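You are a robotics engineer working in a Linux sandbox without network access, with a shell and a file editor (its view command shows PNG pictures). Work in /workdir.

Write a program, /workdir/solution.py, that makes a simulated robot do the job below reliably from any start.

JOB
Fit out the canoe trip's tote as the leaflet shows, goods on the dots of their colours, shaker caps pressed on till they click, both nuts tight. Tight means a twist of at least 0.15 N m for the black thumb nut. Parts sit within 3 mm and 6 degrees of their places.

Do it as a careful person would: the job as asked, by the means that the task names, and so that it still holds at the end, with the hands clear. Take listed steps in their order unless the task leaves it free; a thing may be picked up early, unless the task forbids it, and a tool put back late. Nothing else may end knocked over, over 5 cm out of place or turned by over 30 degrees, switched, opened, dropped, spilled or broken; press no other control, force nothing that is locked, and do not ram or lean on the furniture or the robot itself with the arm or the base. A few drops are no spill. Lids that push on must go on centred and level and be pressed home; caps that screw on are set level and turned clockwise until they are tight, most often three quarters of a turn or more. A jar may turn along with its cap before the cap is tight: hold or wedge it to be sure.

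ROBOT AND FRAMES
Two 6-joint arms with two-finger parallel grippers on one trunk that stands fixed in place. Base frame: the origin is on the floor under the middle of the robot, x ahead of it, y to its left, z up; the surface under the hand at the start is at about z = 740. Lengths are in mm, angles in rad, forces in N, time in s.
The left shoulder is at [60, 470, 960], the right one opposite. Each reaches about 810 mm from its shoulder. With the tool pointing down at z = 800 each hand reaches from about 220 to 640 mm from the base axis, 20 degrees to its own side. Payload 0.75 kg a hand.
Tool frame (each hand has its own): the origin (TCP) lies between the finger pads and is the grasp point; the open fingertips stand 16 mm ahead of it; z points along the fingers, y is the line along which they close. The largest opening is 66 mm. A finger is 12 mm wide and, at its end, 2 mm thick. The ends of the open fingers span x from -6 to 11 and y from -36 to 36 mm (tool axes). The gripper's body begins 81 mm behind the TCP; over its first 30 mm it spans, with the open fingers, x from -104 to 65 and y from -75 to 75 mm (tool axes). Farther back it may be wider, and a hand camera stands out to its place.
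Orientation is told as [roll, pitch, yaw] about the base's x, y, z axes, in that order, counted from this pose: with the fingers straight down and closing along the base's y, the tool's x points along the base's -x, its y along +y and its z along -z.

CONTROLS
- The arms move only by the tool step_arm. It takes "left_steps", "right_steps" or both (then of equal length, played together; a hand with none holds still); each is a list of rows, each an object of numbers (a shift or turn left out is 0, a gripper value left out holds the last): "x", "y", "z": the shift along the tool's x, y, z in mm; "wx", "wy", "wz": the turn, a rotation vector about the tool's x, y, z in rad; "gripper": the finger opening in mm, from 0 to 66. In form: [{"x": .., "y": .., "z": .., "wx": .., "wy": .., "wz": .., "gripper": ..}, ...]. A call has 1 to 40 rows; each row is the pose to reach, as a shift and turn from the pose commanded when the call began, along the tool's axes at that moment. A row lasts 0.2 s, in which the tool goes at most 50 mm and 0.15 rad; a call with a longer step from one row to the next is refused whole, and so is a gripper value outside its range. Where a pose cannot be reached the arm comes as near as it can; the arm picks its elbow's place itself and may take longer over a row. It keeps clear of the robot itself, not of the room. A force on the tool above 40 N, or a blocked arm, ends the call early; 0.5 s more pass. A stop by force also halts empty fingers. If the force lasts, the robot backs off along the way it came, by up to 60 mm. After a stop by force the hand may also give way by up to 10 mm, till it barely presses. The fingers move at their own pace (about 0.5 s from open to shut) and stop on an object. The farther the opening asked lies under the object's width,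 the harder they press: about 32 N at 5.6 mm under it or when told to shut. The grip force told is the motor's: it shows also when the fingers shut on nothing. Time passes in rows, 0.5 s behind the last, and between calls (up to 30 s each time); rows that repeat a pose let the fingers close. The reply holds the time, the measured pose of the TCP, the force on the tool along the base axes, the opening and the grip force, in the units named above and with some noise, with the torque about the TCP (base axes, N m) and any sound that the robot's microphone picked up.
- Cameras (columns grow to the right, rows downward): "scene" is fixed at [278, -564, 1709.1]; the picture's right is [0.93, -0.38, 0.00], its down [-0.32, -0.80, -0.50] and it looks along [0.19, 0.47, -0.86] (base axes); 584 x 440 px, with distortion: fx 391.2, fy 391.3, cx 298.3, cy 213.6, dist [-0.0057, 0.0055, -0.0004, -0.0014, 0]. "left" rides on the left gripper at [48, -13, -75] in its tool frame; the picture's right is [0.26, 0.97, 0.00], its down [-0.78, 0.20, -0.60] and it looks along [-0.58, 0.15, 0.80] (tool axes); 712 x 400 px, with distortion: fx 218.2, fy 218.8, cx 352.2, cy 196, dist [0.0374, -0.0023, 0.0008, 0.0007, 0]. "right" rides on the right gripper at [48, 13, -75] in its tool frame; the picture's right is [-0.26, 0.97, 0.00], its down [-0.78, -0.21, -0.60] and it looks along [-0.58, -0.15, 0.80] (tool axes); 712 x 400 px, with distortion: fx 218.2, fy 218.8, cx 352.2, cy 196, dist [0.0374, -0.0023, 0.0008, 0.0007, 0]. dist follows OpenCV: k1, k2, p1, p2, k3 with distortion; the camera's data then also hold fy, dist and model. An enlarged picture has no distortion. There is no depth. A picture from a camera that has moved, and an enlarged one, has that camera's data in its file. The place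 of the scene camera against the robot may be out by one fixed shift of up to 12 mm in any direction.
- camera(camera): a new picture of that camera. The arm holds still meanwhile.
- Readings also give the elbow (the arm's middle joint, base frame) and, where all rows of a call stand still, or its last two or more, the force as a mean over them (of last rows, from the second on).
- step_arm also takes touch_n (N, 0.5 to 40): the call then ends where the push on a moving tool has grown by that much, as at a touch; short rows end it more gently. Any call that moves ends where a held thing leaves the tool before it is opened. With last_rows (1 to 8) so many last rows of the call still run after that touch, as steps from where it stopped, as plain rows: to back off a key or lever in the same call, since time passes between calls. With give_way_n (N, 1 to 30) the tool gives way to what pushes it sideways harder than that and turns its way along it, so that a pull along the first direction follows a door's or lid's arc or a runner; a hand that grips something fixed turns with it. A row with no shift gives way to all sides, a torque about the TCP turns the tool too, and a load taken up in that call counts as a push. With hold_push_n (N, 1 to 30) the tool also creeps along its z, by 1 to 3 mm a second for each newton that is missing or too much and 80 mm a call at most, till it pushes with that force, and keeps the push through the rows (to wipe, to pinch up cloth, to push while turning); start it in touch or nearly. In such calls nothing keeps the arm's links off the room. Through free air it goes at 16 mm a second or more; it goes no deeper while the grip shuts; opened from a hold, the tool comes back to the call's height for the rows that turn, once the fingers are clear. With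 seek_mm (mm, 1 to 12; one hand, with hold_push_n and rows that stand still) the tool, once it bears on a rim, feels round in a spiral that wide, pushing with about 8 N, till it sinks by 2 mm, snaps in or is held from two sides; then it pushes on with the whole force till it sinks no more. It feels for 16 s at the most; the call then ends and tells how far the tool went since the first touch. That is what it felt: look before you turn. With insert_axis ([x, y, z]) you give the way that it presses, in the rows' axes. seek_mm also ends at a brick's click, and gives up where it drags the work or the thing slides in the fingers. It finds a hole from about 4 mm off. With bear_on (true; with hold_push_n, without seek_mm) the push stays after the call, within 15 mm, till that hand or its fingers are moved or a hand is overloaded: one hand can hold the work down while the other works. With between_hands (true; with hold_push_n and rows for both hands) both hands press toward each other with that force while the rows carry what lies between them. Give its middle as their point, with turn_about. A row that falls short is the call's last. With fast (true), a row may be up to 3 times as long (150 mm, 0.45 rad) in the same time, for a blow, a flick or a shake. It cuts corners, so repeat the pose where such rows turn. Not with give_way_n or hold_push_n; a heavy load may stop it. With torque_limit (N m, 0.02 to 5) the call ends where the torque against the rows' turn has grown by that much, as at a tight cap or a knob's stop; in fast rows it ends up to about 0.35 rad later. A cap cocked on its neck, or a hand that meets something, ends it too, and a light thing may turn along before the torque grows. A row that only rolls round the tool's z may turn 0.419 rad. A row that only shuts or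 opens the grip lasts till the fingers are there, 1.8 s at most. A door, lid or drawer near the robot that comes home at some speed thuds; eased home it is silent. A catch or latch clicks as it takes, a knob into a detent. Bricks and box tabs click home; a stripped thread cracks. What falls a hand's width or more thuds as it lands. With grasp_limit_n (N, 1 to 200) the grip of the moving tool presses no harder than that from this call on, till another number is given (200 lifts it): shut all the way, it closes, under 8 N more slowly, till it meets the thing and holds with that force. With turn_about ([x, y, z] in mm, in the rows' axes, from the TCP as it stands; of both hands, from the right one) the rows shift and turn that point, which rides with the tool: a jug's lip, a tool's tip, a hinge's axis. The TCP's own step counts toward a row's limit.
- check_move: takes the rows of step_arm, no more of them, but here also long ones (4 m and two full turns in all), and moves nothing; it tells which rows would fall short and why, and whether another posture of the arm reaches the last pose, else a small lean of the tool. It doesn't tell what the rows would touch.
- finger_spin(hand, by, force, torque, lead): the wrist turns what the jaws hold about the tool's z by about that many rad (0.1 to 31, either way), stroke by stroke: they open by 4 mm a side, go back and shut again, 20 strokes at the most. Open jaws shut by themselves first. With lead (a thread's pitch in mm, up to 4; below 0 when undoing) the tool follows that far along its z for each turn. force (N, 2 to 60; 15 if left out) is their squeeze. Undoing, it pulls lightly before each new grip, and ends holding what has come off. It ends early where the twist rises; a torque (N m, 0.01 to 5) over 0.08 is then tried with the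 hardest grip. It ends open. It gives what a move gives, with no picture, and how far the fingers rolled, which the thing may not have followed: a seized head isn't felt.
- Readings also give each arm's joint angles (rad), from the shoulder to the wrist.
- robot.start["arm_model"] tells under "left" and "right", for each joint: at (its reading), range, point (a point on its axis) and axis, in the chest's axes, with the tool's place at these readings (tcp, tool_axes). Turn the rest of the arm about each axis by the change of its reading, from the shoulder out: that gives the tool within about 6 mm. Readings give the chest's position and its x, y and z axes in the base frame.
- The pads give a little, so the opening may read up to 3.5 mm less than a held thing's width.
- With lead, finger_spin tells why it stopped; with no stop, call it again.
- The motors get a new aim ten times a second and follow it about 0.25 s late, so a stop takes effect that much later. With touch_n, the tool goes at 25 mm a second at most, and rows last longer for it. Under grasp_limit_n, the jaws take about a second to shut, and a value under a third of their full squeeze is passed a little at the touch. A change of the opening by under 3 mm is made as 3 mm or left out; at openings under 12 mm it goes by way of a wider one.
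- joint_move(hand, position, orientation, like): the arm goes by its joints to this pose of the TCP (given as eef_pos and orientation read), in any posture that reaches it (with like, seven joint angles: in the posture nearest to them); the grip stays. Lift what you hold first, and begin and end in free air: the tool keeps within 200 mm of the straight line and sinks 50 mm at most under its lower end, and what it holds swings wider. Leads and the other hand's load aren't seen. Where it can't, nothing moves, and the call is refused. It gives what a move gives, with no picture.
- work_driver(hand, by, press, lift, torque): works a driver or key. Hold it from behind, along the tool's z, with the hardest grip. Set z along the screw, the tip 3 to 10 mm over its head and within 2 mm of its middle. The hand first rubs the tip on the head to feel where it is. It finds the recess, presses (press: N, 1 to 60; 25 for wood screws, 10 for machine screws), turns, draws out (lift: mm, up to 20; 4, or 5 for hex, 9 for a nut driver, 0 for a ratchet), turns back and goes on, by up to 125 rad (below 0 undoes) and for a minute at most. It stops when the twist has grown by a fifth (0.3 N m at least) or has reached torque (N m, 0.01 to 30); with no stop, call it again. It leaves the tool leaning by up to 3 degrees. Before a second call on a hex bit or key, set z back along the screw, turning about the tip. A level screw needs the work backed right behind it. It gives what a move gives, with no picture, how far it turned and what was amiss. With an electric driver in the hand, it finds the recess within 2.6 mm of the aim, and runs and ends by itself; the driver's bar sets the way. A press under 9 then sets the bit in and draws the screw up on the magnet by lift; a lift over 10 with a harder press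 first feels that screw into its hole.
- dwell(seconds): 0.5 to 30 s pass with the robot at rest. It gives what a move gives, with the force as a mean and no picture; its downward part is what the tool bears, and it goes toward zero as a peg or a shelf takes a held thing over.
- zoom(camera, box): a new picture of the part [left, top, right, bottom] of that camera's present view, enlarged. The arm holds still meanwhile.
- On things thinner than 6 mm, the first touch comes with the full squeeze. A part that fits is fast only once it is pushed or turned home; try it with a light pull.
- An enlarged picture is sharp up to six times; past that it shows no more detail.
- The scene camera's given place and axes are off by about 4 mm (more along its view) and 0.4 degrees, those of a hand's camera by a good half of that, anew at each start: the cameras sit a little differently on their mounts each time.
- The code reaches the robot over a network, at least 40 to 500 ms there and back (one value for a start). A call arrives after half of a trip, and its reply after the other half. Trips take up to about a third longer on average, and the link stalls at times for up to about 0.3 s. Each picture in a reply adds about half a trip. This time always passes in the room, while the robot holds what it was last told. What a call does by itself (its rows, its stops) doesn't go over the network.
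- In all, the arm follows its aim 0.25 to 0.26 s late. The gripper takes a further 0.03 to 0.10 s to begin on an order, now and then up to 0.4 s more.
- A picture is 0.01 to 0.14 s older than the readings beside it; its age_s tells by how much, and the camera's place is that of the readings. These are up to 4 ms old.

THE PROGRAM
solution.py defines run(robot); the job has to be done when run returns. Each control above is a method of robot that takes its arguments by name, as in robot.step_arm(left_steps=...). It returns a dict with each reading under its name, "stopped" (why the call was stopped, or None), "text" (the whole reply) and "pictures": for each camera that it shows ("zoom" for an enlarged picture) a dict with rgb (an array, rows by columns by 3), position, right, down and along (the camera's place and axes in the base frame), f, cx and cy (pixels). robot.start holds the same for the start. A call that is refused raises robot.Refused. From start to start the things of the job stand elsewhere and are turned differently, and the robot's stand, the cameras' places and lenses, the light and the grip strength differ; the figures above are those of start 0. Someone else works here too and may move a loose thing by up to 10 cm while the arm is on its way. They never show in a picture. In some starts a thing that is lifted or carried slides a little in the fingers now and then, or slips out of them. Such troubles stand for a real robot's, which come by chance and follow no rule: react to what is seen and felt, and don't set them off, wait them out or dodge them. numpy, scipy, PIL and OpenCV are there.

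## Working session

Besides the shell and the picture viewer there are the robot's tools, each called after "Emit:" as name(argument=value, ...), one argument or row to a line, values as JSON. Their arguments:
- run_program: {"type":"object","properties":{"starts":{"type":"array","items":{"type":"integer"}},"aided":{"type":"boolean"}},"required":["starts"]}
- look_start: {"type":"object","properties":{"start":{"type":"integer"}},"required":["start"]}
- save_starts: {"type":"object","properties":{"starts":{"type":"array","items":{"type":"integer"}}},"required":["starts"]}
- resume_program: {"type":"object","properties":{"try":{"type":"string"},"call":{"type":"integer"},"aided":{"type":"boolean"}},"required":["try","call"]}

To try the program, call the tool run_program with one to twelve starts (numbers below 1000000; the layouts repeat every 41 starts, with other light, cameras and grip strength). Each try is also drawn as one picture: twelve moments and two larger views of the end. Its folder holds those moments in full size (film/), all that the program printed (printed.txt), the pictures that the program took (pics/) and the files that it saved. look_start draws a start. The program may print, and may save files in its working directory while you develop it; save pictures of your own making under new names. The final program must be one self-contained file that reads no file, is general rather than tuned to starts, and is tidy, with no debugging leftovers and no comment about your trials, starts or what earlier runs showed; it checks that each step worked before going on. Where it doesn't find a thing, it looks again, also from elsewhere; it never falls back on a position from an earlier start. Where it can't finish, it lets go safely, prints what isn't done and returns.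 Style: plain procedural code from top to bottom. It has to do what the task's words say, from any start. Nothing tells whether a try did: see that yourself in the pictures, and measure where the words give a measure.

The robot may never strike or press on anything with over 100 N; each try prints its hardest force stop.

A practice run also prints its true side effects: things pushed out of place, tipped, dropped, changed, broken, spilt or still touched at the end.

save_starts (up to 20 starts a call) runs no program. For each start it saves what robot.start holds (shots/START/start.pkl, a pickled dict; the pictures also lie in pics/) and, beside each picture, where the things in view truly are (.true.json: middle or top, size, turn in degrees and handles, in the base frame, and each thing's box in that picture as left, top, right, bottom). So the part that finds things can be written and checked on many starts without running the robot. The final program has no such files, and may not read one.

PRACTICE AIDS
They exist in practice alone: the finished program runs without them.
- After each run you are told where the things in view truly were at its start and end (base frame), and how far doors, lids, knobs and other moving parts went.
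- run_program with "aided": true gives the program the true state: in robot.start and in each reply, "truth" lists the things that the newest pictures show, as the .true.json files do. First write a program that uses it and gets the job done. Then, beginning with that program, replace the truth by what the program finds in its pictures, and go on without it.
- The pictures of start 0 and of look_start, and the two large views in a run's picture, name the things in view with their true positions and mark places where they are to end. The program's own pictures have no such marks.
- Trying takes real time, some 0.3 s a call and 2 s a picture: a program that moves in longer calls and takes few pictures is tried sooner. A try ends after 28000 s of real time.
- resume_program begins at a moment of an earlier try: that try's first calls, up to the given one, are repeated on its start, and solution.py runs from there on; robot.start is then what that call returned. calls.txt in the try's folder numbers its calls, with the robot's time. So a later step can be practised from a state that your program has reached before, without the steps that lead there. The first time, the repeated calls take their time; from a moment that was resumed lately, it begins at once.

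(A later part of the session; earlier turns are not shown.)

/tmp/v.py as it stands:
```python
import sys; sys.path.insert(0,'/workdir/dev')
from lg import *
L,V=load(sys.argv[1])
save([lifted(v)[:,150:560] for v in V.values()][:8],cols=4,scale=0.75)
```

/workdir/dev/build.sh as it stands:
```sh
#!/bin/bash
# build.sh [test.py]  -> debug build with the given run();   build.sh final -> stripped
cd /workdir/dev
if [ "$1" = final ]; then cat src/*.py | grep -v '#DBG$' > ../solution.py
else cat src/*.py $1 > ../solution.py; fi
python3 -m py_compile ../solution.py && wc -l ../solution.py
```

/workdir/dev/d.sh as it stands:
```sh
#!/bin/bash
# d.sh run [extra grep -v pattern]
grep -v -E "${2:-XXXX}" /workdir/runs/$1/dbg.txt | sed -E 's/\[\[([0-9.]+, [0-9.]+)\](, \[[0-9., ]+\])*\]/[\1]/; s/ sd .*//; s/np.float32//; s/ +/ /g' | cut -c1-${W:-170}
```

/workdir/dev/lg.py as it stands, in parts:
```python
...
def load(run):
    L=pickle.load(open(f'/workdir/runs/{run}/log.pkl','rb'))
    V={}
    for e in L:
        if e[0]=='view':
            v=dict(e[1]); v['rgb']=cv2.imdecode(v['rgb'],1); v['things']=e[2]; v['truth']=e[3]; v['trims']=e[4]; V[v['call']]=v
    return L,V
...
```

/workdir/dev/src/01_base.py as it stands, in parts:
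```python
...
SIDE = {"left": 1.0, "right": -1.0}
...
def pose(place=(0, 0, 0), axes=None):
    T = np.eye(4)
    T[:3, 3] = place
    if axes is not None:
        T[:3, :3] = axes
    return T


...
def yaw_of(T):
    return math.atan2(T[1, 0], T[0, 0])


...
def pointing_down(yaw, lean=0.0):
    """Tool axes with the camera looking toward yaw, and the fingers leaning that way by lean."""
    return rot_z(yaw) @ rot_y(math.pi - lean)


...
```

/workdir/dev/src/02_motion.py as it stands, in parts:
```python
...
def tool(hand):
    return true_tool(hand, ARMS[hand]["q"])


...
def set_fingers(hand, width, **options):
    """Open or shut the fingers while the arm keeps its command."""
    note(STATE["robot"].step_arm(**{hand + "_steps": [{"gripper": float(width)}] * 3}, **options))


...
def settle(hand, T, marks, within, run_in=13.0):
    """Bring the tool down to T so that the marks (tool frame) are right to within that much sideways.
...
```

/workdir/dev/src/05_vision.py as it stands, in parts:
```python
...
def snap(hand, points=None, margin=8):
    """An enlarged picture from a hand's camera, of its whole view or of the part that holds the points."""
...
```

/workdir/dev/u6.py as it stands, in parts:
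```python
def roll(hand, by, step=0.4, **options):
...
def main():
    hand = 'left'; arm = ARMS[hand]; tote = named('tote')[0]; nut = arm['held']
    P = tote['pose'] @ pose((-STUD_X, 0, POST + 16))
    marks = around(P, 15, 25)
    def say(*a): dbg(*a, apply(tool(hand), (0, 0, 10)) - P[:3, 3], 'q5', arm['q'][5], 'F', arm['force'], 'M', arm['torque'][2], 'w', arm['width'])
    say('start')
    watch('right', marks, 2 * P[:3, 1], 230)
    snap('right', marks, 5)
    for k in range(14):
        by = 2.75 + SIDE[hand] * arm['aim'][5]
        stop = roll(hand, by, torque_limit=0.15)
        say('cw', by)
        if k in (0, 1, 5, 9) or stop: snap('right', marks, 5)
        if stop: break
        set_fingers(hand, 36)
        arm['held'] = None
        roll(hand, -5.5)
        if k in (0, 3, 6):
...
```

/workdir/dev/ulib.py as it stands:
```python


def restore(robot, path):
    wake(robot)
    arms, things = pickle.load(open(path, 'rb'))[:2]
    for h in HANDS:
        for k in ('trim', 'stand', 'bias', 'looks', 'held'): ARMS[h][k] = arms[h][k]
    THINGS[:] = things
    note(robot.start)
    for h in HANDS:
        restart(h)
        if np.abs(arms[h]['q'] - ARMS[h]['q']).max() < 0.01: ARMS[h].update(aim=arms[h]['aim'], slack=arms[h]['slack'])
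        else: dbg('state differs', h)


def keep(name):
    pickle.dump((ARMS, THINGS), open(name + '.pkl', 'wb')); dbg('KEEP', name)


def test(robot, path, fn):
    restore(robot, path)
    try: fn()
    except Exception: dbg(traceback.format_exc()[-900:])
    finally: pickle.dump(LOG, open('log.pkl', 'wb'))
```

View /workdir/pics/a.png

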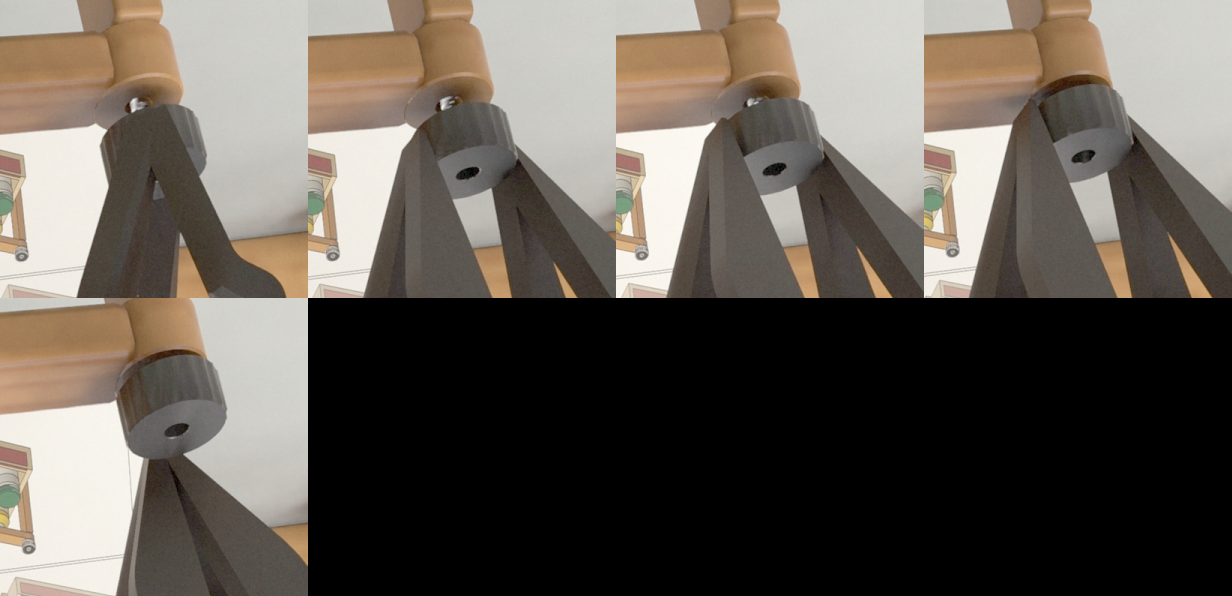

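```bash
cd /workdir/dev; python3 - <<'EOF'
s=open('u6.py').read()
i=s.index('    for k in range(14):\n        by'); j=s.index('def run')
s=s[:i]+'''    total = 0
    for k in range(14):
        by = 2.75 + SIDE[hand] * arm['aim'][5]
        if k < 6:
            stop = roll(hand, by, torque_limit=0.15); total += by
            say('cw', total)
        else:
            if k == 6: keep('near')
            for i in range(18):
                stop = roll(hand, 0.3, 0.06, torque_limit=0.25); total += 0.3
                if i % 4 == 0 or arm['torque'][2] > 0.1 or stop: say('cw', total)
                if stop: break
        if k in (0, 5, 6, 7) or stop: snap('right', marks, 5)
        if stop: break
        set_fingers(hand, 38)
        arm['held'] = None
        roll(hand, -5.5)
        if k in (0, 3, 5):
            settle(hand, pose(P[:3, 3] + (0, 0, 14 - k), pointing_down(yaw_of(tool(hand)) + math.pi)) @ pose((0, 0, -10)), [(0, 0, 10)], 0.6)
        set_fingers(hand, 0)
    for k in range(14):
        roll(hand, 0.015); say('more')
        if abs(arm['torque'][2]) > 0.4: break
    for k in range(14):
        roll(hand, -0.02); say('less')


'''+s[j:]
open('u6.py','w').write(s)
EOF
./build.sh "ulib.py u6.py"
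```

```text
1774 ../solution.py
```

Emit:
resume_program(
  try="027_start4",
  call=612,
)

```text
start 4: the program ran to its end; ended at 1259 s after 100 calls; force stops 0; side effects: tb nut0 is still touched; picture: runs/029_start4/film.png
truly, at the start (base frame, mm): plywood tote middle [429.0, 55.0, 828.0], turned -91.0 degrees; long divider middle [420.0, 270.0, 778.0], turned 0.0 degrees; short divider middle [420.0, 310.0, 778.0], turned 0.0 degrees; short divider middle [420.0, 350.0, 778.0], turned 0.0 degrees; short divider middle [420.0, 390.0, 778.0], turned 0.0 degrees; salt shaker middle [436.0, -265.0, 782.0], turned -25.0 degrees; pepper shaker middle [588.0, 95.0, 782.0], turned -56.0 degrees; cinnamon shaker middle [677.0, -338.0, 782.0], turned 11.0 degrees; chili shaker middle [536.0, -208.0, 782.0], turned -29.0 degrees; oil flask middle [368.0, -390.0, 797.0], turned 2.0 degrees; syrup flask middle [462.0, -141.0, 797.0], turned -5.0 degrees; soap flask middle [508.0, -364.0, 797.0], turned -173.0 degrees; match tin middle [648.0, -190.0, 787.0], turned -157.0 degrees; carrying bar middle [286.0, 84.0, 748.0], turned 93.0 degrees; shaker cap middle [306.0, -138.0, 747.0], turned -161.0 degrees; shaker cap middle [325.0, -465.0, 747.0], turned -172.0 degrees
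truly, at the end (base frame, mm): plywood tote middle [430.0, 55.0, 828.0], turned -91.0 degrees; long divider middle [430.0, 55.0, 779.0], turned -91.0 degrees; short divider middle [428.0, -11.0, 779.0], turned -1.0 degrees; short divider middle [429.0, 55.0, 779.0], turned -1.0 degrees; short divider middle [431.0, 121.0, 779.0], turned -1.0 degrees; salt shaker middle [400.0, 154.0, 791.0], turned 35.0 degrees; pepper shaker middle [401.0, 90.0, 791.0], turned -66.0 degrees; cinnamon shaker middle [396.0, 22.0, 791.0], turned 51.0 degrees; chili shaker middle [396.0, -44.0, 791.0], turned -50.0 degrees; oil flask middle [466.0, 153.0, 806.0], turned 56.0 degrees; syrup flask middle [465.0, 88.0, 806.0], turned -6.0 degrees; soap flask middle [462.0, 22.0, 806.0], turned -134.0 degrees; match tin middle [460.0, -45.0, 796.0], turned -138.0 degrees; carrying bar middle [431.0, 54.0, 898.0], turned 89.0 degrees; shaker cap middle [400.0, 154.0, 831.0], turned -100.0 degrees; shaker cap middle [401.0, 90.0, 831.0], turned -53.0 degrees
```

```bash
cd /workdir; W=200 dev/d.sh 029_start4 "other|fit "; python3 /tmp/v.py 029_start4
```

```text
[1 1095s] start [1.14, -1.33, 18.52] q5 -0.4 F [-0.7, 0.1, 6.2] M 0.06 w 26.9
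[4 1102s] cw 2.36 [-0.86, 0.51, 15.65] q5 -2.75 F [-3.4, 2.0, 7.5] M 0.04 w 26.9
[8 1108s] settle left 1 0.42 [-0.43]
[10 1113s] cw 7.83 [-0.19, 0.56, 12.4] q5 -2.74 F [-0.4, -0.6, 0.6] M 0.06 w 26.2
[14 1123s] cw 13.33 [-3.07, 1.36, 10.25] q5 -2.75 F [-2.6, 0.9, 5.2] M 0.08 w 26.9
[18 1133s] cw 18.83 [-1.84, 0.99, 9.04] q5 -2.74 F [-1.7, -0.6, 1.4] M 0.06 w 26.2
[24 1146s] settle left 4 0.37 [-0.24]
[26 1150s] cw 24.32 [0.18, 0.74, 9.4] q5 -2.74 F [1.0, -1.6, 0.5] M 0.07 w 26.9
[30 1160s] cw 29.82 [-2.13, 1.0, 6.43] q5 -2.74 F [1.2, -1.5, 2.5] M 0.08 w 26.5
[35 1169s] settle left 2 0.53 [-0.2]
[36 1170s] KEEP near
[37 1172s] cw 30.12 [-0.74, 0.14, 8.21] q5 2.44 F [-0.2, -0.5, 5.3] M 0.09 w 26.9
[41 1180s] cw 31.32 [-1.49, 0.43, 8.13] q5 1.23 F [0.1, -0.4, 7.8] M 0.07 w 26.7
[43 1183s] cw 31.92 [-1.69, 0.83, 8.22] q5 0.64 F [-3.5, 2.3, 2.7] M 0.12 w 26.7
[45 1187s] cw 32.52 [-1.5, 1.15, 8.03] q5 0.03 F [-1.8, 0.9, 5.8] M 0.1 w 26.7
[47 1190s] cw 33.12 [-1.09, 1.53, 7.82] q5 -0.57 F [-2.1, 0.9, 6.5] M 0.11 w 26.7
[49 1194s] cw 33.72 [-0.68, 1.54, 7.72] q5 -1.17 F [-1.1, 0.4, 6.1] M 0.05 w 26.7
[53 1201s] cw 34.92 [-0.08, 1.07, 7.52] q5 -2.37 F [-1.9, -0.7, 1.6] M 0.08 w 26.7
[59 1211s] cw 35.52 [-0.48, 0.56, 6.22] q5 2.53 F [1.1, -0.6, 5.7] M 0.05 w 26.7
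[63 1218s] cw 36.72 [-0.78, 0.68, 6.01] q5 1.33 F [-0.9, -0.2, 2.5] M 0.1 w 26.7
[67 1226s] cw 37.92 [-0.88, 0.96, 5.82] q5 0.13 F [-0.6, -1.6, 1.0] M 0.21 w 26.2
[68 1228s] cw 38.22 [-0.79, 1.26, 5.62] q5 -0.16 F [-0.2, -1.4, 3.3] M 0.4 w 26.2
[69 1230s] cw 38.52 [-1.66, 2.79, 5.34] q5 -0.45 F [-4.8, 1.5, 3.4] M 0.41 w 26.7
[70 1232s] cw 38.82 [-1.38, 6.32, 5.28] q5 -0.75 F [-5.6, 5.5, 5.0] M 0.42 w 26.0
[71 1234s] cw 39.12 [0.88, 10.37, 5.48] q5 -1.06 F [-5.0, 5.6, 3.3] M 0.16 w 23.0
[72 1236s] !! ['stopped in row 4 (left hand): the held thing left the tool; the commanded pose is now the measured one']
[72 1236s] cw 39.42 [8.07, 19.53, 5.65] q5 -1.26 F [0.8, -0.6, 0.8] M -0.06 w 0.0
[74 1237s] more [8.07, 19.53, 5.65] q5 -1.26 F [-0.4, 0.7, 0.3] M 0.01 w 0.0
[75 1238s] more [8.07, 19.4, 5.65] q5 -1.28 F [-0.1, 1.5, 0.9] M 0.1 w 0.0
[76 1239s] more [8.58, 19.73, 5.74] q5 -1.29 F [0.1, -0.3, 0.4] M 0.03 w 0.0
[77 1240s] more [8.5, 19.3, 5.64] q5 -1.31 F [1.8, -0.1, 1.8] M 0.02 w 0.0
[78 1240s] more [7.13, 19.72, 5.46] q5 -1.33 F [-2.7, 1.4, 0.0] M 0.05 w 0.0
[79 1241s] more [8.16, 20.15, 5.75] q5 -1.34 F [-1.2, 0.1, -0.1] M 0.07 w 0.0
[80 1242s] more [8.06, 19.72, 5.75] q5 -1.35 F [-1.7, 1.8, 0.2] M 0.06 w 0.0
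[81 1243s] more [8.27, 19.62, 5.75] q5 -1.37 F [-0.6, 0.8, -0.4] M 0.05 w 0.0
[82 1244s] more [8.49, 19.59, 5.75] q5 -1.39 F [0.4, 0.3, 0.0] M 0.02 w 0.0
[83 1244s] more [8.69, 19.59, 5.74] q5 -1.4 F [1.2, -0.9, 1.2] M 0.03 w 0.0
[84 1245s] more [8.23, 20.65, 5.76] q5 -1.41 F [-1.3, -0.1, 0.6] M 0.04 w 0.0
[85 1246s] more [8.79, 19.49, 5.54] q5 -1.43 F [1.3, -1.1, 0.5] M 0.06 w 0.0
[86 1247s] more [8.36, 19.89, 5.46] q5 -1.44 F [-1.8, 2.2, 0.7] M 0.04 w 0.0
[87 1248s] more [9.3, 19.8, 5.44] q5 -1.46 F [0.9, 0.2, 1.4] M 0.02 w 0.0
[88 1248s] less [9.0, 19.49, 5.44] q5 -1.46 F [2.9, -0.1, 0.7] M -0.04 w 0.0
[89 1249s] less [7.93, 20.19, 5.57] q5 -1.43 F [-1.8, 1.6, -0.2] M -0.1 w 0.0
[90 1250s] less [8.9, 19.59, 5.54] q5 -1.41 F [1.7, -0.3, 0.3] M -0.07 w 0.0
[91 1251s] less [8.06, 20.22, 5.55] q5 -1.39 F [-1.2, 1.5, -0.5] M -0.06 w 0.0
[92 1252s] less [8.66, 20.55, 5.35] q5 -1.36 F [0.5, 0.8, 0.4] M -0.07 w 0.0
[93 1253s] less [8.28, 19.79, 5.65] q5 -1.36 F [-0.4, 0.3, 0.7] M -0.08 w 0.0
[94 1254s] less [9.0, 20.02, 5.53] q5 -1.33 F [-0.5, 1.1, 0.2] M -0.01 w 0.0
[95 1254s] less [8.8, 19.7, 5.54] q5 -1.31 F [-0.6, 0.4, -0.1] M -0.07 w 0.0
[96 1255s] less [8.59, 19.37, 5.55] q5 -1.29 F [1.1, -1.1, 0.3] M -0.05 w 0.0
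[97 1256s] less [7.69, 21.17, 5.67] q5 -1.27 F [-2.2, 1.6, -0.7] M -0.06 w 0.0
[98 1257s] less [8.36, 19.8, 5.65] q5 -1.25 F [-0.2, 1.1, -0.7] M -0.07 w 0.0
[99 1258s] less [8.9, 20.13, 5.63] q5 -1.23 F [2.5, -0.8, 0.8] M -0.03 w 0.0
[100 1259s] less [8.49, 19.71, 5.54] q5 -1.21 F [1.7, -0.5, 0.7] M -0.05 w 0.0
[101 1259s] less [8.49, 19.68, 5.55] q5 -1.2 F [1.0, 0.5, 1.0] M -0.13 w 0.0
```

```bash
cd /workdir/dev; cat dry.py; grep -n "drag" t*.py u*.py | head; python3 - <<'EOF'
import pickle,numpy as np,sys
sys.path.insert(0,'/workdir/dev')
from lg import *
for s in range(10):
    A,T=pickle.load(open(f'/workdir/runs/014_start{s}/state2.pkl','rb'))[:2]
    tb=[t for t in T if t['name']=='table'][0]['pose']
    f=lambda n:[tuple(int(v) for v in t['pose'][:2,3])+((int(np.degrees(yaw_of(t['pose']))),) if n in('tote','bar') else ()) for t in T if t['name']==n]
    print(s,'table',f('table'),'tote',f('tote'),'bar',f('bar'),'rack',f('rack'),'nuts',f('nut'),'caps',f('cap'))
EOF
```

```text
from lg import *
import time
def world(s):
    tr=truth_of(s); THINGS.clear()
    for h in HANDS:
        ARMS[h]={'trim':np.zeros(30),'stand':np.eye(4),'held':None,'width':66.}
        ARMS[h]['q']=ARMS[h]['aim']=parking(h)
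    seen=[]
    for t in tr:
        n=t['name']; x,y,_=t['centre']; yaw=np.radians(t.get('yaw',0) or 0)
        if any(np.hypot(x-a,y-b)<10 for a,b in seen): continue
        seen.append((x,y))
        k={'plywood tote':'tote','carrying bar':'bar','shaker cap':'cap'}.get(n,n)
        if k in GOODS: THINGS.append({'kind':GOODS[k][0],'name':k,'pose':flat(x,y)})
        elif k in SHAPES: THINGS.append({'kind':k,'name':k,'pose':flat(x,y,yaw,TABLE+(8 if 'divider' in k else 0))})
    x,y=named('long divider')[0]['pose'][:2,3]
    THINGS.extend([{'kind':'rack','name':'rack','pose':flat(x,y)},{'kind':'table','name':'table','pose':flat(x-200,0)},{'kind':'leaflet','name':'leaflet','pose':flat(x+260,0)}])
    if os.path.exists(f'/workdir/runs/014_start{s}/state2.pkl'):
        th=pickle.load(open(f'/workdir/runs/014_start{s}/state2.pkl','rb'))[1]
        THINGS[:]=[t for t in THINGS if t['kind'] not in('cap','leaflet')]+[t for t in th if t['kind'] in('cap','nut','leaflet')]
    else:
        rng=np.random.default_rng(s)
        for k,n,sg in(('cap',4,-1),('nut',2,1)):
            while len(named(k))<n:
                t=new_thing(k); sp=[P for P in free_spots(t) if 150<sg*P[1,3]<530 and P[0,3]<680 and min(np.linalg.norm(P[:2,3]-u['pose'][:2,3]) for u in THINGS)>80]
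                t['pose']=sp[rng.integers(len(sp))]; THINGS.append(t)
def go(hand,q,tag):
    t0=time.time(); legs=route(hand,ARMS[hand]['aim'],q); ARMS[hand]['q']=ARMS[hand]['aim']=q
    return '' if legs and time.time()-t0<2 else f' [{tag} route {legs and len(legs)} {time.time()-t0:.1f}s]'
def carry(thing,mk):
    out=thing['name'][:5]+':'
    for k in range(3):
        t0=time.time(); tg=mk(); p=next_carry(thing,tg)
        if p is None:
            src=source_of(thing); out+=f" NONE(src {best_carry(src,src) is not None}, tgt {best_carry(tg,tg) is not None})"; thing['pose']=tg['pose']; break
        h=p['hand']; ARMS[OTHER[h]]['q']=ARMS[OTHER[h]]['aim']=parking(OTHER[h]); src=source_of(thing)
        out+=f"{h[0].upper()}{np.degrees(p['lean']):.0f}({p['cost']:.1f})"+(f'[{time.time()-t0:.0f}s]' if time.time()-t0>5 else '')
        ARMS[h]['width']=src['opening']; out+=go(h,joints_for(h,shifted(p['from']['pose']@p['grip'],src['rise']*UP)),'pick')
        ARMS[h].update(held=thing,width=HOLDS[thing['kind']][2]); thing['in hand']=inverse(p['grip'])
        out+=go(h,joints_for(h,shifted(p['to']['pose']@p['grip'],(src if p.get('relay') else tg)['rise']*UP)),'carry')
        ARMS[h]['held']=None; thing['pose']=p['to']['pose']
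        if not p.get('relay'): break
        out+='>'
    return out
if __name__=='__main__':
  for a in sys.argv[1:]:
    s,*tp=map(float,a.split(',')); world(int(s)); tote=named('tote')[0]; t0=time.time(); o=[]
    if tp: tote['pose']=flat(tp[0],tp[1],np.radians(tp[2]))
    on=lambda x,y,z,yaw=0: tote['pose']@flat(x,y,yaw,z)
    t=named('long divider')[0]; o.append(carry(t,lambda:site(t,on(0,0,FLOOR),7,50)))
    for t,x in zip(named('short divider'),sorted((-66,0,66),key=lambda x:on(x,0,0)[1,3])): o.append(carry(t,lambda:site(t,on(x,0,FLOOR,np.pi/2),7,68)))
    for row in(0.5,-0.5):
        for n,(k,c,r,_) in sorted(GOODS.items(),key=lambda e:abs(e[1][1])):
            if r==row: t=named(n)[0]; o.append(carry(t,lambda:site(t,on(c*66,r*66,FLOOR),7,68)))
    for t,c in zip(named('cap'),(-.5,.5,-1.5,1.5)): o.append(carry(t,lambda:site(t,on(c*66,-33,FLOOR+76),7,25)))
    t=named('bar')[0]; o.append(carry(t,lambda:site(t,on(0,0,POST),10,35)))
    for t,x in zip(named('nut'),(-STUD_X,STUD_X)): o.append(carry(t,lambda:site(t,on(x,0,POST+16),10,25,0.0)))
    print(a,round(time.time()-t0),' '.join(o),flush=True)
0 table [(256, -1)] tote [(444, -39, -89)] bar [(332, -19, 87)] rack [(470, 215)] nuts [(563, 134), (353, 454)] caps [(391, -467), (340, -236), (320, -354), (692, -334)]
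1 table [(261, 0)] tote [(463, 1, 87)] bar [(339, 24, 84)] rack [(472, 217)] nuts [(421, 499), (320, 327)] caps [(323, -186), (446, -527), (526, -218), (395, -343)]
2 table [(217, 46)] tote [(478, 42, 48)] bar [(274, 78, -85)] rack [(426, 267)] nuts [(384, 527), (260, 284)] caps [(391, -439), (277, -171), (301, -256), (631, -286)]
3 table [(310, -1)] tote [(558, 1, 127)] bar [(360, 6, 83)] rack [(520, 217)] nuts [(382, 274), (653, 342)] caps [(429, -484), (360, -215), (417, -388), (361, -299)]
4 table [(208, 49)] tote [(427, 56, -90)] bar [(283, 83, -86)] rack [(417, 271)] nuts [(579, 473), (295, 379)] caps [(305, -137), (320, -298), (325, -464), (582, -280)]
5 table [(206, 51)] tote [(429, 12, -90)] bar [(284, 41, 87)] rack [(416, 269)] nuts [(534, 228), (256, 530)] caps [(651, -310), (292, -173), (276, -355), (253, -251)]
6 table [(314, 48)] tote [(600, 73, 105)] bar [(390, 25, -78)] rack [(527, 264)] nuts [(373, 400), (702, 354)] caps [(458, -337), (539, -394), (353, -434), (365, -314)]
7 table [(208, 52)] tote [(407, 78, -85)] bar [(267, 51, -86)] rack [(415, 271)] nuts [(522, 414), (309, 380)] caps [(460, -320), (330, -423), (277, -197), (294, -291)]
8 table [(260, -4)] tote [(458, 22, -91)] bar [(330, -25, -88)] rack [(468, 216)] nuts [(672, 143), (361, 387)] caps [(434, -375), (351, -332), (340, -230), (317, -411)]
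9 table [(265, -49)] tote [(488, -22, 81)] bar [(338, -48, -88)] rack [(474, 174)] nuts [(533, 400), (459, 365)] caps [(550, -507), (420, -453), (402, -277), (513, -349)]
```

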